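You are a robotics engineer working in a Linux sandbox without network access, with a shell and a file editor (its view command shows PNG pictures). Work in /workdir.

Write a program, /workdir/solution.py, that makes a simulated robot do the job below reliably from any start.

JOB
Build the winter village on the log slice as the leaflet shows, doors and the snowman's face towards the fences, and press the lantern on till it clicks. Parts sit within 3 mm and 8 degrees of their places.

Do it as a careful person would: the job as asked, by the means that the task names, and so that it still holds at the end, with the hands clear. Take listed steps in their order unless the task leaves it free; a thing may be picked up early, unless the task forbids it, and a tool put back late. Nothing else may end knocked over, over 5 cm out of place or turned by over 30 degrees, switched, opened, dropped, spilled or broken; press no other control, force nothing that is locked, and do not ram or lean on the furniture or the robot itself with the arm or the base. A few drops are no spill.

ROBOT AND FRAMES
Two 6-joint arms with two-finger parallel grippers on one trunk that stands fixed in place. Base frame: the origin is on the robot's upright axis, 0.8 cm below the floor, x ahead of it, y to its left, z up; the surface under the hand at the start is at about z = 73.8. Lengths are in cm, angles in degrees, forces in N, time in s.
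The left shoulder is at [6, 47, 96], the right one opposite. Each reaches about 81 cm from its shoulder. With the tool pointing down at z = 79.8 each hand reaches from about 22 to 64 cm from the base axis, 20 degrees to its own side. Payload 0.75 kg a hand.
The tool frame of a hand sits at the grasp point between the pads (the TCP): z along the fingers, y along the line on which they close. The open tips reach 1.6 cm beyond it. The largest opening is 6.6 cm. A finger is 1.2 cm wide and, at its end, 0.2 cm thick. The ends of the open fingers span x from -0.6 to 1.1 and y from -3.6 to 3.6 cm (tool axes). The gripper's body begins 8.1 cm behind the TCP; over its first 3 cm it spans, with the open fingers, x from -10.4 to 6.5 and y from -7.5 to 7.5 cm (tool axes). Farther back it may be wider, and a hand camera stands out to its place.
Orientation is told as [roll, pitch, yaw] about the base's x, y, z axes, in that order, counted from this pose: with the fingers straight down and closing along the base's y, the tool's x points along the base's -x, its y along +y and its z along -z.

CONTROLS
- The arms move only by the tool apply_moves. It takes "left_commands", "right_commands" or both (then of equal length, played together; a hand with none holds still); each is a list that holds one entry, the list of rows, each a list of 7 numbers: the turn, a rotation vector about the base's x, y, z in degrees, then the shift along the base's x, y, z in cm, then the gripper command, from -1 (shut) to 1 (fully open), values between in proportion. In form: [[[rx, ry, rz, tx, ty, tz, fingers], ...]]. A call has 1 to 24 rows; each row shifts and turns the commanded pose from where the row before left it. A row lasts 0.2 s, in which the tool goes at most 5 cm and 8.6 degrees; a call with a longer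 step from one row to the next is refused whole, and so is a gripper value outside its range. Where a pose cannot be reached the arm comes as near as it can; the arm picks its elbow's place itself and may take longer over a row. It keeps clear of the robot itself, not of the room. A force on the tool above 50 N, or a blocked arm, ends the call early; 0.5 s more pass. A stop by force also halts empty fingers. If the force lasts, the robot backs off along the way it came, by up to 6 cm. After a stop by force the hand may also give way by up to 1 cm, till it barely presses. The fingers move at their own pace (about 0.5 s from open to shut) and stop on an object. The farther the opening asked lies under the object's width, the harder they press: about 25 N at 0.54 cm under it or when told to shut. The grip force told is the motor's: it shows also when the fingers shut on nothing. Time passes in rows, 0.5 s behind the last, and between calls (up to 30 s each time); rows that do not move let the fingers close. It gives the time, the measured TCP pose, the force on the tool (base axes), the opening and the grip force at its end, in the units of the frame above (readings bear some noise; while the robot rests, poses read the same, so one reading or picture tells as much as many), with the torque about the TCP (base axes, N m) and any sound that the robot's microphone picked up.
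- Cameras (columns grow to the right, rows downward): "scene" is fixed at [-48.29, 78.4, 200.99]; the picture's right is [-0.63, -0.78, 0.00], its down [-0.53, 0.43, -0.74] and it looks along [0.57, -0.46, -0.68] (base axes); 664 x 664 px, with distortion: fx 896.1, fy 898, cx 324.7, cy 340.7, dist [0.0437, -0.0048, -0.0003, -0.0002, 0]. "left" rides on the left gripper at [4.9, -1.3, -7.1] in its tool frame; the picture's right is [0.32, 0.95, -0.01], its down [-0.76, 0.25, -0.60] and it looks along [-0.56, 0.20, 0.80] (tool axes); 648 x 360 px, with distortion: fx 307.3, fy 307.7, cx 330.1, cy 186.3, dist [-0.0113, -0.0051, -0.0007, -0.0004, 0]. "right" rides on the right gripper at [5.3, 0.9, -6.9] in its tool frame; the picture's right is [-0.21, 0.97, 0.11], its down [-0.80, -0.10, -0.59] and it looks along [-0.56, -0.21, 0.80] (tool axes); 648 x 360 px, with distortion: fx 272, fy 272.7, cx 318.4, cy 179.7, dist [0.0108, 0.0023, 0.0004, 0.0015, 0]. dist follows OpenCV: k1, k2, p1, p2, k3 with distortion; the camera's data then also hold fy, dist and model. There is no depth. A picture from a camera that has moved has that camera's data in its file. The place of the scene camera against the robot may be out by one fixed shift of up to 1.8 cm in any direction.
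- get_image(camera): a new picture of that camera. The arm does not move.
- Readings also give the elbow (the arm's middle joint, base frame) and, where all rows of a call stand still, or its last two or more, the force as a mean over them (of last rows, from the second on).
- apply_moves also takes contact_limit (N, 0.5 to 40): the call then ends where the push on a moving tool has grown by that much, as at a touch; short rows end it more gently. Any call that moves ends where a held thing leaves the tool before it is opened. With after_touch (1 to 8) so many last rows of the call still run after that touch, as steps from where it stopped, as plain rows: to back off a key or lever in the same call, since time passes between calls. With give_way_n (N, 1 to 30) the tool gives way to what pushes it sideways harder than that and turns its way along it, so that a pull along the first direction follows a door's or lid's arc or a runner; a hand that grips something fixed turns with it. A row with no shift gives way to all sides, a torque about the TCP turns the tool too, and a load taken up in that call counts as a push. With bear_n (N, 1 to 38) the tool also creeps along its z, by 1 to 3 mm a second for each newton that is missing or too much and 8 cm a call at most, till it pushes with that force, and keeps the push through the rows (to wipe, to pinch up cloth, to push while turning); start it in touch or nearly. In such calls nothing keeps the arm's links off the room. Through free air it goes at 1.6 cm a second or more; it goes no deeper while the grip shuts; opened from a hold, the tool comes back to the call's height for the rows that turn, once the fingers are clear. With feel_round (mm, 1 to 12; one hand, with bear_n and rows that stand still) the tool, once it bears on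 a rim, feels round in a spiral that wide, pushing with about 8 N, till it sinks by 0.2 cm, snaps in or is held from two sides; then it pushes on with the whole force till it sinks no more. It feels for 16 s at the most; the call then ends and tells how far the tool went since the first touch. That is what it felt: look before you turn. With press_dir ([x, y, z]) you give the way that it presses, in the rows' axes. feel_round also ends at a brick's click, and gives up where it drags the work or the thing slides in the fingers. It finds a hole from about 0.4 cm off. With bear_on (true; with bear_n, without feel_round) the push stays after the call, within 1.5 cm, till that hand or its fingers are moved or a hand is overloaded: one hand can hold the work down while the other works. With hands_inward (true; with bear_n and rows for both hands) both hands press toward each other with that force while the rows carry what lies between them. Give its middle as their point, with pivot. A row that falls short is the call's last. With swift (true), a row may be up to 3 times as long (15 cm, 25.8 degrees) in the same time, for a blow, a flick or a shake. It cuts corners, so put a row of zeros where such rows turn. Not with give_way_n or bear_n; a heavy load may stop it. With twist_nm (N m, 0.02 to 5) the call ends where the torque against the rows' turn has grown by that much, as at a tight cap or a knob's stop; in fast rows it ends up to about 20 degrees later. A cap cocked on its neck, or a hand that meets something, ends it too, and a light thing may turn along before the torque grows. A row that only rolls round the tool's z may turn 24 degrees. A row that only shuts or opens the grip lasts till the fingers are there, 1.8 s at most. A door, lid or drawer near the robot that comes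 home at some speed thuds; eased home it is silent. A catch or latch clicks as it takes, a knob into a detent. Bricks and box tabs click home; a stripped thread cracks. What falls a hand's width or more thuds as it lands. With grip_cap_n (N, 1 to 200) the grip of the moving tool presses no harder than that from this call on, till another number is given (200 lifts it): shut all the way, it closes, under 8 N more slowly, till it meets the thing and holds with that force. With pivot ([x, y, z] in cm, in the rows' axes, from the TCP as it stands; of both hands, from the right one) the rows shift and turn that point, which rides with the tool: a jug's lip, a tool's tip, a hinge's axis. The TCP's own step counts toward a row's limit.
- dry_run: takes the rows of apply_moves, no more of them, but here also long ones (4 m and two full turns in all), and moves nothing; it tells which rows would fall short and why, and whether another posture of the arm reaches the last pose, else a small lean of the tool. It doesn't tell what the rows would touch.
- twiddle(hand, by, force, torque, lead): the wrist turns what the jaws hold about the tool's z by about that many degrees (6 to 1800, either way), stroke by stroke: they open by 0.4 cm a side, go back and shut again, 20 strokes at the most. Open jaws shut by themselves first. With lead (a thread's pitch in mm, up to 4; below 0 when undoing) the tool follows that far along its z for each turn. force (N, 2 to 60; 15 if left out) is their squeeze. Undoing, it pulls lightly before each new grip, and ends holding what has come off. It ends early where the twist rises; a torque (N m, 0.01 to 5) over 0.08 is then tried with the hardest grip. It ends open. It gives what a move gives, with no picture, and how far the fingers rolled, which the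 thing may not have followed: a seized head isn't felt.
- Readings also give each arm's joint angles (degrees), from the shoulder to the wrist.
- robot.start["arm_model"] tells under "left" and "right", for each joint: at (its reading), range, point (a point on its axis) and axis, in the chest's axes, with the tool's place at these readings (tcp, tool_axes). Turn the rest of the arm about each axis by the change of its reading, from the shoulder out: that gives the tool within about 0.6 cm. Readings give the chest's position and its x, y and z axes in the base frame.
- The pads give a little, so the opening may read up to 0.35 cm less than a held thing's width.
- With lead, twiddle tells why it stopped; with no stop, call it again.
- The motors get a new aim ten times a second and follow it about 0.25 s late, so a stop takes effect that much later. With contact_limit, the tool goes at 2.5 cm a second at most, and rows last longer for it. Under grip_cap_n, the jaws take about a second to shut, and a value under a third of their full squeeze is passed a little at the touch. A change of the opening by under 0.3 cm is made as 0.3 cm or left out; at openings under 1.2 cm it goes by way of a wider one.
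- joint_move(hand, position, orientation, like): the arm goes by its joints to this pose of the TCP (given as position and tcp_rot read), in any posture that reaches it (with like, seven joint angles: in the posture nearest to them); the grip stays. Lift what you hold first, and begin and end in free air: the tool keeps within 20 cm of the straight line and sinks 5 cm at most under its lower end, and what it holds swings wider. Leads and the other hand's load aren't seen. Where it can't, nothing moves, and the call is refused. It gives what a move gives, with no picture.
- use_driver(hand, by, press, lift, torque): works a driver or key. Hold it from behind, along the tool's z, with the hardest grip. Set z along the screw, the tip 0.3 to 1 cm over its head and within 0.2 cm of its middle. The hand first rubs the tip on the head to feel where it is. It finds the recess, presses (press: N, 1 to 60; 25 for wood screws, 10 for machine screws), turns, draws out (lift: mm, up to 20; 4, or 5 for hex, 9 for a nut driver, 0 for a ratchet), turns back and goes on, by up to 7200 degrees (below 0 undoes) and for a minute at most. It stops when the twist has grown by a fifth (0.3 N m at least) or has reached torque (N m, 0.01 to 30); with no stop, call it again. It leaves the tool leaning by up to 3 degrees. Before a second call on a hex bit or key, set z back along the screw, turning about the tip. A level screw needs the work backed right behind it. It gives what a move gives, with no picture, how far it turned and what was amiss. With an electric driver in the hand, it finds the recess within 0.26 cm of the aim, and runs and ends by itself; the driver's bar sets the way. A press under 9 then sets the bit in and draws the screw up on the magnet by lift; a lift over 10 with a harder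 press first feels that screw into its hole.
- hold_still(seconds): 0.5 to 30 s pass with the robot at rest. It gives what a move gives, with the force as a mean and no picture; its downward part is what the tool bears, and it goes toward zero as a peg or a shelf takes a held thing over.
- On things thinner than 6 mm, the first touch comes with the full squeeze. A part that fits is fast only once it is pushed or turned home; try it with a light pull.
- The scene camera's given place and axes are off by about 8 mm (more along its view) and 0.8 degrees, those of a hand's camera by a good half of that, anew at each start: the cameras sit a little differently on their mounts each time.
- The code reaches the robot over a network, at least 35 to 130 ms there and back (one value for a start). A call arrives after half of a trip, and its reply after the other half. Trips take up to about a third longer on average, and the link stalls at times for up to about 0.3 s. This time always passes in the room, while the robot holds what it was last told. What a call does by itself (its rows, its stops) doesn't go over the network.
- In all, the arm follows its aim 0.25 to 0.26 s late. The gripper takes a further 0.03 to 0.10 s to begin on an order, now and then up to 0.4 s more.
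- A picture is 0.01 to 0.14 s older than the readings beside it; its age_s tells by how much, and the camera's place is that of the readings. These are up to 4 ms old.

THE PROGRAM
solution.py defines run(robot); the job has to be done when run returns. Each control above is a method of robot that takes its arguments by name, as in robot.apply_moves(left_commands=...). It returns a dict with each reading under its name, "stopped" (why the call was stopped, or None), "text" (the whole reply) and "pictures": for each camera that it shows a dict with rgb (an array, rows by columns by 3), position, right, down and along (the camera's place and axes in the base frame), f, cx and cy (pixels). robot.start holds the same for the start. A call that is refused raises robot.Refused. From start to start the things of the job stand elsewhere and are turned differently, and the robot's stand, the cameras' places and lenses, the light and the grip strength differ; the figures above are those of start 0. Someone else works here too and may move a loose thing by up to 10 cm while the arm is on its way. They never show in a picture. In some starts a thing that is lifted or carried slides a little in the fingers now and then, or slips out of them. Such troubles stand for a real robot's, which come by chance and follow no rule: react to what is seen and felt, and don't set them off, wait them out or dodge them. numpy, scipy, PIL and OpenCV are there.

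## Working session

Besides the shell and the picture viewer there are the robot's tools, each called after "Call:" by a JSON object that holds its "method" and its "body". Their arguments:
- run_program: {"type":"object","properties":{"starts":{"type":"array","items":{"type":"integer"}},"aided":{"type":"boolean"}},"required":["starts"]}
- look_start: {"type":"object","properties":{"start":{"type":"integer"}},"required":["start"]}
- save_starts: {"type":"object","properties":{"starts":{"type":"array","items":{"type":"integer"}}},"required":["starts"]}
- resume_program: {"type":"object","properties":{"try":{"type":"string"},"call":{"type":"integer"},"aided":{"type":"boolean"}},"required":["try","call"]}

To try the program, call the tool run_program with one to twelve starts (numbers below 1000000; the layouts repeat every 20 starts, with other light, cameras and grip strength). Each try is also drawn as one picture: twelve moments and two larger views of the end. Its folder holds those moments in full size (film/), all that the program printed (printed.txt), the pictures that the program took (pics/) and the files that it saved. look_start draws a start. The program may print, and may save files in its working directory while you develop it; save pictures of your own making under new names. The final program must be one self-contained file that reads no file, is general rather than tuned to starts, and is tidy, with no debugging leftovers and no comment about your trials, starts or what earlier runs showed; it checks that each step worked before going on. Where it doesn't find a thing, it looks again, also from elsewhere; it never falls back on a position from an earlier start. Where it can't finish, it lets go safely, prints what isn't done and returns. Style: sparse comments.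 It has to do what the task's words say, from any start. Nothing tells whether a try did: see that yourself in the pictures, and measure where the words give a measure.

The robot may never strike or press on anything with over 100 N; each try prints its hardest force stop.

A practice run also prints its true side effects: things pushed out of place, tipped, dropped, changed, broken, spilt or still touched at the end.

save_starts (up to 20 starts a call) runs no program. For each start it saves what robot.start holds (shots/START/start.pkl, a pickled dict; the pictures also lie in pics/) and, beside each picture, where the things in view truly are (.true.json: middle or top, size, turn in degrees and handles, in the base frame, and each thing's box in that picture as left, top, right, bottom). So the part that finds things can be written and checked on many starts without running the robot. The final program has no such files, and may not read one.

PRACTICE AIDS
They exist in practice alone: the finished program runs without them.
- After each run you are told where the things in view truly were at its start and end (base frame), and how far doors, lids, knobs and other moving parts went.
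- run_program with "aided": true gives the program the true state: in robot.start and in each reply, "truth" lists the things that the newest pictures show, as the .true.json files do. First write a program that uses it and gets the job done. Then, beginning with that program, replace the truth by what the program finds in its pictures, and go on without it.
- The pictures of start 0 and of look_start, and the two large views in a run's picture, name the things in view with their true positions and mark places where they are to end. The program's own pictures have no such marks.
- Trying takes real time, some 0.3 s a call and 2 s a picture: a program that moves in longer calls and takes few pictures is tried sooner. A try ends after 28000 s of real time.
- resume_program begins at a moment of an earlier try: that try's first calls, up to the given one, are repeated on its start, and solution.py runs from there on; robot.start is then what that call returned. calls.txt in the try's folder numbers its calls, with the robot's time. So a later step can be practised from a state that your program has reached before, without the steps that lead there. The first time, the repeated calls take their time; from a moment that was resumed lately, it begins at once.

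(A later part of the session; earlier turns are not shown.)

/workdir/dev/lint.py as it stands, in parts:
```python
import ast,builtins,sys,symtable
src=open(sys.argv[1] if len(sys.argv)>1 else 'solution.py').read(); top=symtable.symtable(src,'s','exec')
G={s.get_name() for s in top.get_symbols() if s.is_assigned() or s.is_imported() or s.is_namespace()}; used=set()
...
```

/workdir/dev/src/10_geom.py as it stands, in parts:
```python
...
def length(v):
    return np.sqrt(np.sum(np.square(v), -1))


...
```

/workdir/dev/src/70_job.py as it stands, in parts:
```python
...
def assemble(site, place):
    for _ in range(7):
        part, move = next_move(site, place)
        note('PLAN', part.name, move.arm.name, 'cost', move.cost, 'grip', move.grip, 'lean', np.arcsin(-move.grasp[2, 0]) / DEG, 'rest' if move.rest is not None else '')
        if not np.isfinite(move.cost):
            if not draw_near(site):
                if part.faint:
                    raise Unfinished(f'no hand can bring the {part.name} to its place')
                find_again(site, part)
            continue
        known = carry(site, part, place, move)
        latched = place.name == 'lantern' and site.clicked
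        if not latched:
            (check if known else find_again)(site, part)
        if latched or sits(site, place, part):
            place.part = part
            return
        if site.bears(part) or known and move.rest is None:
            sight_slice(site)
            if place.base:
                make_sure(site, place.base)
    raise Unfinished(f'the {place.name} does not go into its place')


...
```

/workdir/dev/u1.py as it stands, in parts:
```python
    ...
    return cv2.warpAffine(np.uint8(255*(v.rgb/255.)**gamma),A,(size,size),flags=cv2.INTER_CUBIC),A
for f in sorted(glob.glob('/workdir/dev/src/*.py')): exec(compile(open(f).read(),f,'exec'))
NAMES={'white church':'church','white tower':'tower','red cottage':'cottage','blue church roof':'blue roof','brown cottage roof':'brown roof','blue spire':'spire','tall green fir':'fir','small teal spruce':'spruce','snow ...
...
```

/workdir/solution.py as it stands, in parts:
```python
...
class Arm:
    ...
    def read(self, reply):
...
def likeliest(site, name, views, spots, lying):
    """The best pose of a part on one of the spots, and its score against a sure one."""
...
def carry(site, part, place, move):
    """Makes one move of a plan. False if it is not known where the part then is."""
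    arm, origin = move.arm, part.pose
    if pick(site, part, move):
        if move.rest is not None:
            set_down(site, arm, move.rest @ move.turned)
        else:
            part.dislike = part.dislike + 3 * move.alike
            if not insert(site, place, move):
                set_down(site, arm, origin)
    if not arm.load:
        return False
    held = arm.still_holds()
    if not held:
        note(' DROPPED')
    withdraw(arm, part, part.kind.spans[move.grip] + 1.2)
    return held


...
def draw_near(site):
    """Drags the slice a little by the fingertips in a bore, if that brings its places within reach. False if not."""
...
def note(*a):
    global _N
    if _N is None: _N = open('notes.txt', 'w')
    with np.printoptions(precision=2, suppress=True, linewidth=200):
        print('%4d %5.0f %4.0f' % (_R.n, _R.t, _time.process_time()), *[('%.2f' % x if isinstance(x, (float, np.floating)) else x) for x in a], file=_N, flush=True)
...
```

```bash
cd /workdir && cat dev/src/55_plan.py; grep -n "note(" dev/src/[1-5]*.py; cat dev/rec.py
```

```text
# ---------------------------------------------------------------- planning

@functools.cache
def own_costs(name):
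    """Cost of each grasp of a part as such; the hand must not meet the part anywhere else."""
    shape, kind = SHAPES[name], KINDS[name]
    costs = np.zeros(kind.grasps.shape[:3]) + kind.costs[:, None]
    for hold, width in enumerate(kind.widths):
        points = hand_points(width)
        distance = shape.distance(carried(kind.grasps[0, hold], points)) - np.where(points[:, 2] < -5, 0.4, -0.15)
        costs[:, hold, distance.min(-1) < 0] = 0 if name == 'snowman head' else np.inf
    if name == 'snowman head':
        beside_nose = abs(kind.turns[:, 0, 0])
        costs += np.where(beside_nose > 0.75, np.inf, 2 * beside_nose ** 2)[:, None, None]
    return costs


def grasp_costs(arm, relief, name, pose):
    """Cost of each grasp by which an arm might hold a part at a pose: by turn, grip and lean."""
    kind = KINDS[name]
    tools = pose @ kind.grasps
    slant = np.arccos(np.clip(-tools[..., 2, 2], -1, 1))
    costs = own_costs(name) + (slant / (22 * DEG)) ** 2 + 3 * np.maximum(tools[..., 2, 0], 0)
    costs += 30 * np.maximum(abs(tools[..., 2, 1]) - 0.14, 0)
    costs[(slant > 72 * DEG) | (abs(tools[..., 2, 1]) > 0.5)] = np.inf
    for hold, (width, span) in enumerate(zip(kind.widths, kind.spans)):
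        usable = np.isfinite(costs[:, hold])
        T = tools[:, hold][usable]
        usable[usable] = arm.reaches(T) & arm.reaches(raised(T, 7))
        costs[:, hold][~usable] = np.inf
        T = tools[:, hold][usable]
        shut = hand_points(width)
        hand = np.r_[hand_points(min(span + 1.3, WIDEST)), shut[abs(shut[:, 2] + 2.2) < 2]]
        points = carried(T, hand)
        sight = carried(T, np.linspace(TIP, arm.mount()[:3, 3], 9)[2:])
        costs[:, hold][usable] += (np.where(relief.gap(points, 0.2) < 0.03, np.inf, 0) + arm.tightness(T)
                                   + 3 * (relief.gap(points, 0.6) < 0.03) + 5 * (relief.gap(points[:, hand[:, 2] < -1], 0.6) < 0.1)
                                   + (relief.gap(points, 1.4) < 0.03) + 2 * (relief.gap(sight, 0.6) < 0))
    return costs


def entries(arm, place, pose):
    """The ways in which a part may slide into its place, each with the tilt that makes a corner catch."""
    kind = KINDS[place.name]
    outward = unit((pose[:3, 3] - arm.shoulder) @ pose[:3, :2])
    if kind.round:
        ways = turn(2, np.array([30, -60, 120, -150]) * DEG)[:, :2, :2] @ outward
        tilts = ways * 4 * DEG * (place.base is None)
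    else:
        ways = grid([place.side] if place.side else [-1, 1], [-1, 1])
        ways = ways[np.argsort(-ways @ outward)]
        tilts = ways * np.clip(0.15 / kind.joint, 3 * DEG, 6 * DEG) * (-1 if place.base else 1)
    return [(np.r_[way, 0], np.r_[-tilt[1], tilt[0], 0]) for way, tilt in zip(ways, tilts)]


def entry_costs(arm, relief, place, S):
    """Cost of each grasp for each of the entries."""
    pose, depth = place.pose(S), KINDS[place.name].depth
    tilted = [grasp_costs(arm, relief, place.name, pose @ motion([*tilt, 0, 0, depth])) + 0.7 * rank
              for rank, (_, tilt) in enumerate(entries(arm, place, pose))]
    return (grasp_costs(arm, relief, place.name, pose) + tilted) / 2


def free_spots(site, relief, part, place):
    """Level spots, clear of other things, on the way from a part to its place."""
    spots = carried(site.mat, grid(np.arange(-35, 35.1, 0.5), np.arange(-13, 13.1, 0.5), [0]))
    spots[:, 2] = Relief(site.ground()).height(spots)
    edges = Relief(list(carried(site.slice, SLICE_POINTS)[:, None]) + [site.post_hole])
    room = np.sum([relief.height(spots, margin) < spots[:, 2] + 0.1 for margin in (3.8, 5, 6.4)], 0)
    free = (room > 0) & (edges.height(spots, 2.2) == 0)
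    detour = length(spots - part.middle) + length(spots - place.pose(site.slice)[:3, 3]) - 8 * room
    return spots[free][peaks(spots[free], -detour[free], 7, 7)]


Move = collections.namedtuple('Move', 'cost arm grasp grip turned rest entries alike')


def plan(site, part, place):
    """The first move of the cheapest way to its place; where need be, the part rests in between."""
    kind, relief = part.kind, site.relief(part)

    def costs_at(pose):
        return np.array([grasp_costs(arm, relief, part.name, pose) for arm in site.arms])

    def best_turn(costs):
        return costs if kind.mark else costs.min(-3, keepdims=True)

    start = costs_at(part.pose) + part.dislike
    by_entry = np.array([entry_costs(arm, relief, place, site.slice) for arm in site.arms])
    stops, costs, onward = [None], [by_entry.min(1) + part.dislike], np.zeros(1)
    upright = part.pose[2, 2] > 0.9
    if not upright or np.min(start + best_turn(costs[0])) > 9:
        attitudes = np.concatenate([turn(2, np.arange(0, 360 if kind.mark else 360 / len(kind.turns), 30) * DEG)]
                                   + [headings[::2] for headings in rests(part.name)[1:] if not upright])
        stops += [shift(spot) @ attitude for spot in free_spots(site, relief, part, place) for attitude in attitudes]
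        costs += [costs_at(pose) for pose in stops[1:]]
        ends = best_turn(np.array(costs)).reshape(len(stops), -1)
        lying = 15 * np.array([pose[2, 2] < 0.9 for pose in [part.pose, *stops[1:]]])
        onward = np.r_[lying[0], np.full(len(stops) - 1, np.inf)]
        for _ in range(3):
            by_rest = np.min((ends + onward[:, None])[1:], 0, initial=np.inf)
            onward[1:] = 5 + np.min(ends[1:] + np.minimum(by_rest, ends[0] + lying[1:, None]), 1)
    totals = start + best_turn(np.array(costs)) + onward[:, None, None, None, None]
    stop, arm, side, hold, lean = np.unravel_index(totals.argmin(), totals.shape)
    last = side if kind.mark else costs[stop][arm, :, hold, lean].argmin()
    ways, ranks = entries(site.arms[arm], place, place.pose(site.slice)), by_entry[arm, :, last, hold, lean]
    ways = [ways[index] for index in np.argsort(ranks) if ranks[index] < ranks.min() + 8]
    alike = np.zeros_like(start)
    alike[arm, :, hold] = abs(LEANS - LEANS[lean]) < 12 * DEG
    return Move(totals.min(), site.arms[arm], kind.grasps[side, hold, lean], hold, kind.turns[last - side], stops[stop], ways, alike)


def next_move(site, place):
    """The loose part that is easiest to bring to a place, or is in the way there, and the first move with it."""
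    return min(((part, plan(site, part, place)) for part in site.loose() if part.name == place.name),
               key=lambda option: (not site.bears(option[0]), option[1].cost))


def fingertip_poses(site, points, width, *without):
    """The arm and the poses, as upright as can be, that bring the fingertips to each of the points."""
    relief, found = site.relief(*without), []
    for arm in site.arms:
        angles = grid(np.arange(0, 360, 10) * DEG, np.arange(-50, 51, 5) * DEG)
        poses = tool_pose(np.array(points)[:, None], *angles.T) @ shift(-TIP)
        free = arm.reaches(poses) & arm.reaches(raised(poses, 7)) & (relief.gap(carried(raised(poses, 0.8), hand_points(width)), 1) > 0)
        costs = np.where(free.all(0), (angles[:, 1] / (15 * DEG)) ** 2 + arm.tightness(poses).max(0), np.inf)
        found.append((costs.min(), arm, poses[:, costs.argmin()]))
    cost, arm, poses = min(found, key=lambda option: option[0])
    if not np.isfinite(cost):
        raise Unfinished('no hand gets at the spot')
    return arm, poses


def hardship(site, S):
    """How much too hard the rest of the job would be, were the slice at S."""
    trial, total = copy.copy(site), 0
    trial.parts, trial.places = [copy.copy(part) for part in site.parts], leaflet()
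    trial.move_slice(S)
    for place, real in zip(trial.places, site.places):
        if real.part:
            place.part = trial.parts[site.parts.index(real.part)]
        else:
            place.part, move = next_move(trial, place)
            place.part.pose = place.pose(S)
            total += np.clip(move.cost, 9, 40) - 9
    return total


def best_drag(site):
    """The arm and the two poses for a drag of the slice that is worth while, or None. The slice stays near its home."""
    bores = [place for place in site.places if place.name in ('snowman body', 'lamp post') and not place.part]
    now = hardship(site, site.slice) if bores and not site.clicked else 0
    if now < 8:
        return None
    beside = Relief([hull for part in site.loose() if not site.bears(part) for hull in part.hulls()])
    best = (now - 6, None)
    for place, angle in itertools.product(bores, np.arange(120, 241, 30) * DEG):
        bore = place.pose(site.slice)[:3, 3] + 0.15 * UP
        step = (site.home[:3, 3] + 3.9 * turn(2, angle)[:3, 0] - site.slice[:3, 3]) * [1, 1, 0]
        lever = bore - site.slice[:3, 3]
        spin = np.cross(lever, step)[2] / 9.5 ** 2
        S = nudged(site.slice, [0, 0, spin, *step])
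        if abs(wrap(heading(S) - heading(site.home))) < 20 * DEG and not beside.height(carried(S, SLICE_POINTS), 1.4).any():
            pull = place.pose(S)[:3, 3] + 0.15 * UP - bore
            slack = KINDS[place.name].joint[0] / 2 - 0.8
            with contextlib.suppress(Unfinished):
                drag = fingertip_poses(site, [bore, bore + pull + slack * unit(pull)], 0)
                best = min(best, (hardship(site, S), drag), key=lambda option: option[0])
    note('  hardship', now, best[0])
    return best[1]
dev/src/45_site.py:233:        note('   slice %.2f' % met, change(self.slice, S) / ([DEG] * 3 + [.1] * 3))
dev/src/45_site.py:354:        note(arm.name, len(sights[arm]), arm.errors[:6] / DEG, site.slice[:3, 3], heading(site.slice) / DEG)
dev/src/50_survey.py:84:    note('   front', part.name, 'lead', lead, scores.max(), heading(best) / DEG)
dev/src/50_survey.py:133:    note('   refit', level[2], free[2], change(level[0], free[0]) / ([DEG] * 3 + [.1] * 3), judge(views, part.shape, part.pose) / part.kind.sure)
dev/src/50_survey.py:148:    note('  search', guess.name, span, score, T is not None and (T[:3, 3], T[2, 2]))
dev/src/50_survey.py:165:        note('  found', name, score, T is not None and T[:3, 3])
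dev/src/50_survey.py:176:        note('  sure', found[0])
dev/src/50_survey.py:191:        note('  mat', change(guess, site.mat) / ([DEG] * 3 + [1] * 3))
dev/src/50_survey.py:200:        note('  seen', name, score, T is not None and T[:3, 3])
dev/src/50_survey.py:223:    note('   track', part.name, 'met %.2f judge %.2f' % (met, judge(views, part.shape, T) / part.kind.sure), change(part.pose, T) / ([DEG] * 3 + [.1] * 3))
dev/src/55_plan.py:171:    note('  hardship', now, best[0])


import pickle as _pickle, time as _time, os as _os
cv2.setNumThreads(1)
class Recorder:
    def __init__(s, robot):
        s.r = robot; s.start = robot.start; s.Refused = robot.Refused; s.n = 0; s.truth = {}
        s.f = open('log.pkl', 'wb'); _pickle.dump(('start', {}, robot.start), s.f); s.t = 0
    def __getattr__(s, name):
        def call(**k):
            try:
                o = getattr(s.r, name)(**k)
            except s.Refused as e:
                _pickle.dump((name, k, str(e)), s.f); s.n += 1; note('REFUSED', e); raise
            _pickle.dump((name, k, o), s.f); s.f.flush(); s.n += 1; s.t = o.get('time_s', s.t); s.last = o
            extra = [l for l in o['text'].split('\n') if not l.startswith(('left_', 'right_', 'time_s', 'chest', 'taken')) and 'allow a turn' not in l and 'stops so far' not in l]
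            if extra: note('  SAYS', ' | '.join(extra))
            return o
        return call
_R = None; _N = None
def note(*a):
    global _N
    if _N is None: _N = open('notes.txt', 'w')
    with np.printoptions(precision=2, suppress=True, linewidth=200):
        print('%4d %5.0f %4.0f' % (_R.n, _R.t, _time.process_time()), *[('%.2f' % x if isinstance(x, (float, np.floating)) else x) for x in a], file=_N, flush=True)
_run = run
def run(robot):
    global _R
    _R = Recorder(robot)
    try:
        _run(_R)
    except Exception:
        import traceback; note(traceback.format_exc()); print('CRASH')
```

```bash
cd /workdir && cat dev/src/50_survey.py
```

```text
# ---------------------------------------------------------------- looking for parts

@functools.cache
def rests(name):
    """The attitudes in which a part can lie on a level spot, upright first, each at many headings."""
    shape, kind = SHAPES[name], KINDS[name]
    planes = ConvexHull(shape.corners).equations
    centre = shape.skin[:, 2].mean() * UP
    heights = -planes @ np.r_[centre, 1]
    feet = centre + heights[:, None] * planes[:, :3]
    steady = np.max(feet @ planes[:, :3].T + planes[:, 3], 1) < 1e-3
    alike = np.eye(4)[None] if kind.round and kind.mark else kind.turns
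    downs, found = [-UP, UP], [turn(2, np.arange(0, 360 / len(kind.turns), 22.5) * DEG)]
    if name == 'hat':
        found.append(raised(turn(0, np.pi), 2 * shape.middle[2])[None])
    for index in sorted(np.flatnonzero(steady), key=heights.__getitem__):
        down = planes[index, :3]
        if np.max(carried(alike, down[None]) @ np.transpose(downs)) < 0.9:
            downs.append(down)
            tipped = motion([*unit(np.cross(down, -UP)) * np.arccos(-down[2]), 0, 0, heights[index]]) @ shift(-centre)
            found.append(turn(2, np.arange(0, 360, 22.5) * DEG) @ tipped)
    return found


def colour_code(site, views):
    for view in views:
        view.encode(site.slice, site.mat)
        view.tables = view.arm.tables
    return views


def look_over_mat(site):
    views = []
    for arm in site.arms[::-1]:
        side = -np.sign(arm.shoulder[1])
        for x, y, *wish in [(27, 8, 24, -110, 0), (27, -8, 22, -120, 10), (31, -10, 22, -45, 20), (27, 8, 22, -45, 20),
                            (27, 0, 28, 0, -15), (27, 8, 22, 30, 20), (27, -8, 22, 30, 20), (14, -11, 22, 45, -15),
                            (14, -11, 22, 130, 5), (31, -10, 22, 120, 10), (27, 8, 24, 110, 0)]:
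            views.append(site.look_at(arm, carried(site.mat, np.array([[side * x, y, 2]]))[0], *wish))
    return colour_code(site, [view for view in views if view])


def look_around(site, target, wishes):
    """Views of a spot from the arm that is at work, or else from the nearer one."""
    arm = min(site.arms, key=lambda arm: length(target - arm.shoulder) - 12 * (arm is site.busy))
    return colour_code(site, [view for view in (site.look_at(arm, target, *wish) for wish in wishes) if view])


def sight_slice(site):
    """Finds the slice anew, wherever it has got to."""
    views = look_around(site, site.slice[:3, 3], [(26, 45, 10), (28, 0, 0), (24, -40, 20)])
    S, _, met = max((find_slice(view, site.slice) for view in views), key=lambda found: found[2], default=(None, None, 0))
    if met > 0.35:
        site.move_slice(shift([*S[:2, 3], site.slice[2, 3]]) @ turn(2, heading(S)))
    if site.track_slice(views) < SLICE_SEEN:
        raise Unfinished('the log slice is lost from sight')


def face_front(site, part, views):
    """Turns a part's pose to where its door or nose is seen. False if that is not clear."""
    if not part.kind.mark:
        return True
    first, last, aside, colours = part.kind.mark
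    points = np.linspace(first, last, 5) + np.array([0, -aside, aside])[:, None, None] * [1, 0, 0]
    turns = turn(2, np.arange(0, 360, 3) * DEG) if part.kind.round else part.kind.turns
    totals, counts = np.full(len(turns), 0.4), np.full(len(turns), 2.0)
    for view in site.focused(views, part):
        eye = carried(inverse(part.pose), view.pose[None, :3, 3])[0]
        pixels = view.pixels(carried(part.pose @ turns[:, None], points))
        marks = carried(turns, points[0]).reshape(-1, 3)
        seen = sample(view.clear, pixels).all(1) & (length(pixels[:, 1] - pixels[:, 2]) > 6)
        seen &= ~part.shape.hides(eye, marks + 0.4 * unit(eye - marks)).reshape(seen.shape)
        seen &= part.kind.round | (unit(eye @ turns[:, :3, :3] - first)[:, 1:2] < -0.2)
        tone = np.log(sample(view.smooth, pixels) + 15) @ colours
        totals += np.sum(np.clip(tone[:, 0] - tone[:, 1:].max(1), -0.1, 0.7) * seen, 1)
        counts += seen.sum(1)
    scores = totals / counts
    best = turns[scores.argmax()]
    away = wrap(heading(turns) - heading(best))
    near = abs(away) < 40 * DEG
    lead = scores.max() - scores[~near].max()
    note('   front', part.name, 'lead', lead, scores.max(), heading(best) / DEG)
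    if lead > 0.15 or scores.max() > scores[0] + 0.1:
        part.pose = part.pose @ best @ turn(2, np.average(away, weights=near * np.maximum(scores - scores.max() / 2, 1e-9)))
    return lead > 0.15


def likeliest(site, name, views, spots, lying):
    """The best pose of a part on one of the spots, and its score against a sure one."""
    others = [hull for part in site.parts for hull in part.hulls()]
    views = [view.without(others) for view in views] if lying else views
    spots = spots[Relief(others).height(spots, 0.6) == 0]
    spots[:, 2] = Relief(site.ground()).height(spots)
    found = []
    for attitudes in rests(name)[:None if lying else 1]:
        found += candidates(views, SHAPES[name], spots, attitudes)
    if name == 'lamp post':
        found += candidates(views, SHAPES[name], spots + RECESS * UP, rests(name)[0])
    found = [(score, T) for score, T in found if not any(map(Part(name, T).overlaps, site.parts))]
    score, T = max(found, key=lambda candidate: candidate[0], default=(0, None))
    return T, score / KINDS[name].sure


def sureness(part, views, T, met):
    """How sure a fit is, by its colours and its edges; false ones stay below 1."""
    return 0.4 * judge(views, part.shape, T) / part.kind.sure + (met - 0.25) / 0.36


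def tumbled(views, part, count=24):
    """Poses near a part's own, in any attitude, at which the colours fit best."""
    random, middle = np.random.default_rng(0), shift(part.shape.middle)
    poses = np.tile(part.pose @ middle, (count, 1, 1))
    for spread in (1, 0.4, 0.25, 0.15):
        trials = nudged(np.repeat(poses, 80, 0), random.normal(size=(count * 80, 6)) * spread).reshape(count, 80, 4, 4)
        poses = trials[np.arange(count), likeness(views, part.shape, trials @ inverse(middle)).argmax(1)]
    return poses @ inverse(middle)


def refit(site, part, views):
    """Fits a part that may be tilted, sunk in or propped up. Gives how sure that is."""
    views = site.focused(views, part)
    scatter = np.random.default_rng(0).normal(size=(12, 6)) * [.2, .2, .2, .4, .4, .4]
    starts = nudged(part.pose @ shift(part.shape.middle), scatter) @ shift(-part.shape.middle)
    level = fit(views, part.shape.edges, part.pose, firmness(.3, 10, .3, .1), [3, 2, 2])
    ground = Relief(site.ground())
    fits = [fit(views, part.shape.edges, start, firmness(10, 10, .4, .4), [8, 5, 3, 2, 2])
            for start in [part.pose, *starts, *tumbled(views, part)]]
    free = max([level] + [found for found in fits if ground.gap(carried(found[0], part.shape.skin), 0) > RECESS - 0.3],
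               key=lambda found: found[2])
    part.pose, _, met = free if free[2] > level[2] + 0.07 else level
    note('   refit', level[2], free[2], change(level[0], free[0]) / ([DEG] * 3 + [.1] * 3), judge(views, part.shape, part.pose) / part.kind.sure)
    return sureness(part, views, part.pose, met)


ALL_ROUND = [(17, -110, 5), (17, -40, 20), (20, 0, -15), (17, 40, 20), (17, 115, 5)]


def search_near(site, guess, span):
    """Looks closely round where a part is thought to be. Gives how sure the find is, and its pose."""
    middle = np.r_[guess.middle[:2], min(guess.middle[2], site.slice[2, 3] + 4)]
    views = look_around(site, middle, [(distance + span / 2, yaw, lean) for distance, yaw, lean in ALL_ROUND])
    if not views:
        return 0, None
    steps = np.arange(-span, span, 0.7)
    T, score = likeliest(site, guess.name, views, middle + grid(steps, steps, [0]), True)
    note('  search', guess.name, span, score, T is not None and (T[:3, 3], T[2, 2]))
    options = [Part(guess.name, pose) for pose in (T, guess.pose) if pose is not None]
    scores = [refit(site, option, views) for option in options]
    sure, found = max(scores), options[np.argmax(scores)]
    plain = face_front(site, found, views) and sure > 1.5 and length(found.middle - middle) < 8 and found.pose[2, 2] > 0.99
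    return search_near(site, found, 4) if span > 4 and sure > 0.5 and not plain else (sure, found.pose)


def mat_spots(site):
    return carried(site.mat, grid(np.arange(-48, 48, .7), np.arange(-24, 20, .7), [0]))


def search_mat(site, name, views=None):
    """Looks closely, one by one, at the likeliest spots for a part on or beside the mat."""
    views, spots = views or look_over_mat(site), mat_spots(site)
    for _ in range(3):
        T, score = likeliest(site, name, views, spots, True)
        note('  found', name, score, T is not None and T[:3, 3])
        if T is not None:
            guess = Part(name, T)
            spots = spots[length(spots[:, :2] - guess.middle[:2]) > 3]
            yield search_near(site, guess, 4)


def locate(site, part, first_finds):
    """Takes the first sure find of a part, or else the best one after a new look at the whole mat."""
    best = (0.7, None)
    for found in itertools.chain(first_finds, search_mat(site, part.name)):
        note('  sure', found[0])
        best = max(best, found, key=lambda option: option[0])
        if best[0] > 1.4:
            break
    if best[1] is None:
        raise Unfinished(f'the {part.name} cannot be found')
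    part.pose = best[1]
    site.parts.append(part)


def survey(site):
    """Finds all parts: first those that are plain to see, so that they are not taken for the others."""
    for _ in range(2):
        views, guess = look_over_mat(site), site.mat
        site.home, site.mat = site.slice, find_mat(views[::2], site.slice)
        note('  mat', change(guess, site.mat) / ([DEG] * 3 + [1] * 3))
        if length(change(guess, site.mat) * [0, 0, 30, 1, 1, 0]) < 5:
            break
    colour_code(site, views)
    for arm in site.arms:
        arm.tables[None] = paint_table([view for view in views if view.arm is arm])
    doubtful = []
    for name in sorted((place.name for place in site.places), key=list(KINDS).index):
        T, score = likeliest(site, name, views, mat_spots(site), False)
        note('  seen', name, score, T is not None and T[:3, 3])
        part = Part(name, T)
        if score > 1:
            site.parts.append(part)
        if score <= 1 or not face_front(site, part, best_views(views, part.middle, 12)):
            doubtful.append(part)
    for part in doubtful:
        site.parts = [other for other in site.parts if other is not part]
        locate(site, part, search_mat(site, part.name, views))
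    site.post_hole = next(part.hulls()[0] for part in site.parts if part.name == 'lamp post')


def track(site, part, views, prior, spans=(0.4,), least=0.6):
    """Fits a part near its known pose. False if it is not there."""
    views = site.focused(views, part)
    if not views:
        return False
    starts = [part.pose] + [slide_to_edges(views, part.shape, part.pose, span) for span in spans]
    if part.kind.round:
        starts = [shift((start - part.pose)[:3, 3]) @ part.pose for start in starts]
    fits = [fit(views, part.shape.edges, start, prior, [5, 3, 2, 2]) for start in starts]
    T, _, met = max(fits, key=lambda found: found[2] + 0.04 * (found is fits[0]))
    there = sureness(part, views, T, met) > least - 0.3 * part.faint
    note('   track', part.name, 'met %.2f judge %.2f' % (met, judge(views, part.shape, T) / part.kind.sure), change(part.pose, T) / ([DEG] * 3 + [.1] * 3))
    if there:
        part.pose = T
    return there


def find_again(site, part):
    """Looks for a part that was missed, in ever wider circles. A weak find counts for more right where it should be."""
    def unmoved(pose):
        return pose is not None and length(Part(part.name, pose).middle - expected) < 0.3

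    expected = part.middle
    site.parts.remove(part)
    sure, pose = search_near(site, part, 16)
    locate(site, part, [(sure * (1 + unmoved(pose)), pose)])
    part.faint = unmoved(part.pose)
```

```bash
cd /workdir && cp -r dev/src dev/src_v7 && python3 - <<'E'
import re
p='dev/src/70_job.py'; s=open(p).read()
old="""        if not draw_near(site):
            break
"""
new="""        if not draw_near(site) or length((site.slice - site.home)[:2, 3]) > 2.5:
            break
"""
assert s.count(old)==1
open(p,'w').write(s.replace(old,new))
E
cat > dev/final.py <<'E'
"""Builds solution.py from dev/src without the notes."""
import glob, re
s = ''.join(open(f).read() for f in sorted(glob.glob('/workdir/dev/src/*.py')))
s = s.replace("    if not held:\n        note(' DROPPED')\n", "")
s = re.sub(r"^ *(if part\.kind\.bristly: )?note\(.*\n", "", s, flags=re.M)
s = s.replace("T, score = likeliest(site, guess.name", "T, _ = likeliest(site, guess.name").replace("T, score = likeliest(site, name, views, spots, True)", "T, _ = likeliest(site, name, views, spots, True)")
assert 'note(' not in s
compile(s, 'solution.py', 'exec')
open('/workdir/solution.py', 'w').write(s)
print(len(s.split('\n')), 'lines; longest', max(map(len, s.split('\n'))))
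E
python3 dev/final.py; cat dev/src/10_geom.py dev/src/20_shapes.py dev/src/25_parts.py
```

```text
2038 lines; longest 140
"""Builds the winter village on the log slice.

The arms are calibrated against the slice, every part is found by fitting its shape to the hand
cameras' pictures, and each step of the leaflet is checked before the next one begins.
Lengths are in cm and angles in radians; poses are 4 x 4 matrices in the base frame.
"""
import collections
import contextlib
import copy
import functools
import itertools

import cv2
import numpy as np
from scipy.spatial import ConvexHull
from scipy.spatial.transform import Rotation

DEG = np.pi / 180
UP = np.array([0.0, 0.0, 1.0])


class Unfinished(Exception):
    """The job cannot go on."""


class Tipped(Exception):
    """The held part has tipped so far between the fingers that it must be taken anew."""


# ---------------------------------------------------------------- geometry

def turn(axis, angle):
    angle = np.asarray(angle, float)
    i, j = (axis + 1) % 3, (axis + 2) % 3
    T = np.tile(np.eye(4), angle.shape + (1, 1))
    T[..., i, i] = T[..., j, j] = np.cos(angle)
    T[..., j, i] = np.sin(angle)
    T[..., i, j] = -T[..., j, i]
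    return T


def shift(v):
    v = np.asarray(v, float)
    T = np.tile(np.eye(4), v.shape[:-1] + (1, 1))
    T[..., :3, 3] = v
    return T


def raised(T, height):
    return shift(height * UP) @ T


def motion(v):
    """The pose with rotation vector v[:3] and position v[3:]."""
    v = np.asarray(v, float)
    T = shift(v[..., 3:])
    T[..., :3, :3] = Rotation.from_rotvec(v[..., :3]).as_matrix()
    return T


def inverse(T):
    out = np.zeros_like(T)
    out[..., :3, :3] = np.swapaxes(T[..., :3, :3], -1, -2)
    out[..., :3, 3:] = -out[..., :3, :3] @ T[..., :3, 3:]
    out[..., 3, 3] = 1
    return out


def nudged(T, v):
    """T turned about its own origin by v[:3] and shifted by v[3:], in the outer axes."""
    out = motion(v)
    out[..., :3, :3] = out[..., :3, :3] @ T[..., :3, :3]
    out[..., :3, 3] += T[..., :3, 3]
    return out


def change(A, B):
    """The v for which nudged(A, v) is B."""
    R = B[..., :3, :3] @ np.swapaxes(A[..., :3, :3], -1, -2)
    return np.concatenate([Rotation.from_matrix(R).as_rotvec(), B[..., :3, 3] - A[..., :3, 3]], -1)


def carried(T, points):
    return points @ np.swapaxes(T[..., :3, :3], -1, -2) + T[..., None, :3, 3]


def length(v):
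    return np.sqrt(np.sum(np.square(v), -1))


def unit(v):
    return v / (length(v)[..., None] + 1e-12)


def wrap(angle, period=2 * np.pi):
    return (angle + period / 2) % period - period / 2


def heading(T):
    return np.arctan2(T[..., 1, 0], T[..., 0, 0])


def grid(*axes):
    return np.stack(np.meshgrid(*axes, indexing='ij'), -1).reshape(-1, len(axes)).astype(float)


def firmness(tilt, yaw, across, height):
    """Information matrix of a pose from its spreads in degrees and cm."""
    return np.diag(np.array([tilt * DEG, tilt * DEG, yaw * DEG, across, across, height]) ** -2.0)


# ---------------------------------------------------------------- shapes

class Solid:
    """A convex piece of one colour."""

    def __init__(self, paint, corners):
        corners = np.array(corners, float)
        hull = ConvexHull(corners)
        self.paint, self.corners, self.triangles = paint, corners[hull.vertices], corners[hull.simplices]
        self.normals = hull.equations[:, :3]
        self.planes = np.unique(hull.equations.round(5), axis=0)
        face, slot = np.nonzero(hull.neighbors > np.arange(len(hull.neighbors))[:, None])
        sides = hull.equations[np.c_[face, hull.neighbors[face, slot]]]
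        bent = np.sum(sides[:, 0, :3] * sides[:, 1, :3], 1) < 0.9995
        self.sides = sides[bent]
        self.ends = corners[hull.simplices[face[:, None], (slot[:, None] + [1, 2]) % 3]][bent]


def box(paint, long, wide, low, high, x=0.0, y=0.0):
    return Solid(paint, grid([x - long / 2, x + long / 2], [y - wide / 2, y + wide / 2], [low, high]))


def lathe(paint, *profile, sides=28):
    """A round solid from (diameter, height) pairs."""
    angles = np.arange(sides) * 2 * np.pi / sides
    return Solid(paint, [[.502 * d * np.cos(a), .502 * d * np.sin(a), z] for d, z in profile for a in angles])


def globe(paint, across, middle, low, high, sides=28):
    """A ball, cut off at two heights."""
    angles = np.linspace(*np.arcsin(np.clip(np.subtract([low, high], middle) * 2 / across, -.99, .99)), sides // 3 + 2)
    return lathe(paint, *zip(1.003 * across * np.cos(angles), middle + across / 2 * np.sin(angles)), sides=sides)


class Shape:
    """A union of solids."""

    def __init__(self, *solids):
        self.solids = solids
        self.corners, self.planes, self.sides, self.ends = (
            np.concatenate([getattr(solid, name) for solid in solids]) for name in ('corners', 'planes', 'sides', 'ends'))
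        self.firsts = np.cumsum([0] + [len(solid.planes) for solid in solids[:-1]])
        self.sharp = np.sum(self.sides[:, 0, :3] * self.sides[:, 1, :3], 1) < 0.6
        self.middle = self.corners.max(0) * UP / 2
        self.skin, self.normals, self.paints = self.surface(1500)

    def surface(self, count):
        """Points scattered over the surface, with their normals and paints."""
        triangles = np.concatenate([solid.triangles for solid in self.solids])
        normals = np.concatenate([solid.normals for solid in self.solids])
        paints = np.concatenate([[solid.paint] * len(solid.normals) for solid in self.solids])
        areas = length(np.cross(triangles[:, 1] - triangles[:, 0], triangles[:, 2] - triangles[:, 0]))
        random = np.random.default_rng(0)
        index = random.choice(len(areas), count, p=areas / areas.sum())
        points = np.einsum('nk,nkj->nj', random.dirichlet(np.ones(3), count), triangles[index])
        outer = self.distance(points) > -0.002
        return points[outer], normals[index][outer], paints[index][outer]

    def distance(self, points):
        """Roughly how far points lie outside."""
        return np.maximum.reduceat(points @ self.planes[:, :3].T + self.planes[:, 3], self.firsts, -1).min(-1)

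    def hides(self, eye, points, skin=0.015):
        start = self.planes @ np.r_[eye, 1] + skin
        slope = (points - eye) @ self.planes[:, :3].T + 1e-12
        share = -start / slope
        enter = np.maximum.reduceat(np.where(slope < 0, share, 0), self.firsts, 1)
        leave = np.minimum.reduceat(np.where(slope > 0, share, 1), self.firsts, 1)
        return np.any(enter < np.minimum(leave, 1), 1)

    def edges(self, view, T, creases=True):
        """Points spread over the edges in view, with their directions and the outward sides."""
        eye = carried(inverse(T), view.pose[None, :3, 3])[0]
        front = self.sides @ np.r_[eye, 1] > 0
        chosen = (front[:, 0] != front[:, 1]) | (self.sharp & front[:, 0] & creases)
        ends, outward = self.ends[chosen], self.sides[chosen, :, :3].sum(1)
        pixels = np.clip(view.pixels(carried(T, ends)), -200, 900)
        run = np.r_[0, np.cumsum(length(pixels[:, 1] - pixels[:, 0]) + 1e-6)]
        at = np.interp(np.arange(1, run[-1], max(2, run[-1] / 300)), run, np.arange(len(run)))
        index = at.astype(int)
        along = ends[index, 1] - ends[index, 0]
        points = ends[index, 0] + (at - index)[:, None] * along
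        seen = ~self.hides(eye, points) & (carried(T, points)[:, 2] > view.floor)
        return carried(T, points[seen]), unit(along[seen]) @ T[:3, :3].T, outward[index][seen] @ T[:3, :3].T


# ---------------------------------------------------------------- the kit

def house(paint, long, wide, high, tenon, door, windows):
    """Door and windows are (wall, place along it, width, bottom, top); wall 0 faces -y."""
    solids = [box(paint, long, wide, 0, high), tenon]
    for colour, (wall, x, across, low, top) in [('door', door)] + [('window', window) for window in windows]:
        pane = box(colour, across, 0.1, low, top, x, 0.045 - (long if wall % 2 else wide) / 2)
        solids.append(Solid(colour, carried(turn(2, wall * np.pi / 2), pane.corners)))
    return Shape(*solids)


def gable(paint, long, *profile):
    return Solid(paint, [[x * long / 2, y * wide / 2, z] for wide, z in profile for x in (-1, 1) for y in (-1, 1)])


def roof(paint, long, wide):
    return Shape(gable(paint, long, (wide, 0), (wide, .9), (.36 * wide, 2.25)),
                 gable('white', long + .11, (.38 * wide, 2.25), (.02, 3.05)))


def tree(paint, foot, *crown):
    return Shape(lathe('wood', (foot - .16, 0), (foot, .1), (foot, 2.55)), lathe(paint, *crown))


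def picket(x):
    return Solid('white', carried(shift([x, 0, 0]) @ turn(2, np.pi / 2), gable('white', .6, (.84, .9), (.84, 3.8), (0, 4.3)).corners))


def face():
    nose = lathe('carrot', (.44, 1.1), (.08, 2.0), sides=8).corners
    eye = globe('black', .24, 0, -1, 1, sides=8).corners
    return [Solid('carrot', carried(shift(1.45 * UP) @ turn(0, np.pi / 2), nose)),
            Solid('black', eye + [-.42, -1.08, 1.85]), Solid('black', eye + [.42, -1.08, 1.85])]


SHAPES = {
    'fence': Shape(box('white', 5.6, 1.4, 0, 1), box('white', 5.6, .56, 2.7, 3.3), *map(picket, (-2.31, -.77, .77, 2.31))),
    'cottage': house('red', 4.19, 3.19, 3.8, box('wood', 2.18, 1.18, 3.7, 4.5), (0, .82, 1.05, .68, 2.8),
                     [(wall, x, .78, 1.82, 3.08) for wall, x in ((0, -1.23), (1, 0), (2, -1.23), (2, 1.23), (3, 0))]),
    'church': house('white', 4.99, 3.59, 4.4, box('wood', 2.95, 1.57, 4.3, 5.1), (0, 0, 1.1, .65, 2.85),
                    [(wall, x, .95, 2, 3.55) for wall in (0, 2) for x in (-1.47, 1.47)]
                    + [(wall, 0, 1.05, 2.15, 3.65) for wall in (1, 3)]),
    'tower': house('white', 2.8, 2.8, 8.5, lathe('wood', (1, 8.4), (1, 9.08), (.76, 9.2)), (0, 0, 1.1, .62, 2.7),
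                   [(wall, 0, 1.05, 6.25, 7.8) for wall in range(4)]),
    'spire': Shape(lathe('blue', (2.88, 0), (2.88, 1.1), (.28, 4.52)), globe('yellow', .54, 4.7, 4.4, 5, sides=8)),
    'brown roof': roof('brown', 4.8, 4),
    'blue roof': roof('blue', 5.6, 4.4),
    'snowman body': Shape(lathe('white', (2.45, 0), (2.59, .1), (2.59, 1.6)), globe('white', 3.5, 2.37, 1.1, 4),
                          lathe('wood', (.8, 3.9), (.8, 4.58), (.57, 4.7))),
    'snowman head': Shape(lathe('red', (2, 0), (2.18, .1), (2.18, .42), (2, .52)), globe('white', 2.5, 1.4, .4, 2.48),
                          lathe('white', (2, .4), (2, .8)), lathe('wood', (.6, 2.4), (.6, 2.96), (.39, 3.07)), *face()),
    'hat': Shape(lathe('black', (2.3, 0), (2.41, .07), (2.41, .16), (2.3, .22)), lathe('red', (1.63, .1), (1.63, .6)),
                 lathe('black', (1.56, .2), (1.63, 1.78))),
    'lamp post': Shape(lathe('black', (1.96, 0), (2.11, .1), (2.11, 1.2), (1.2, 1.6)), lathe('black', (1.2, 1), (1.2, 5.82)),
                       lathe('black', (.6, 5.7), (.6, 6.5), (.4, 6.6))),
    'lantern': Shape(lathe('black', (1.45, 0), (1.6, .08), (1.6, .2)), lathe('yellow', (1.57, .1), (1.57, 1.73)),
                     lathe('black', (1.82, 1.72), (.2, 2.52))),
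    'spruce': tree('teal', 2.42, (2.25, 2.92), (2.88, 3.14), (.28, 6.85)),
    'fir': tree('fir', 3.02, (3.08, 3.09), (3.95, 3.52), (.42, 8.83)),
}
SHAPES['lamp'] = Shape(*SHAPES['lamp post'].solids[:2],
                       *(Solid(solid.paint, solid.corners + 5.75 * UP) for solid in SHAPES['lantern'].solids))
```

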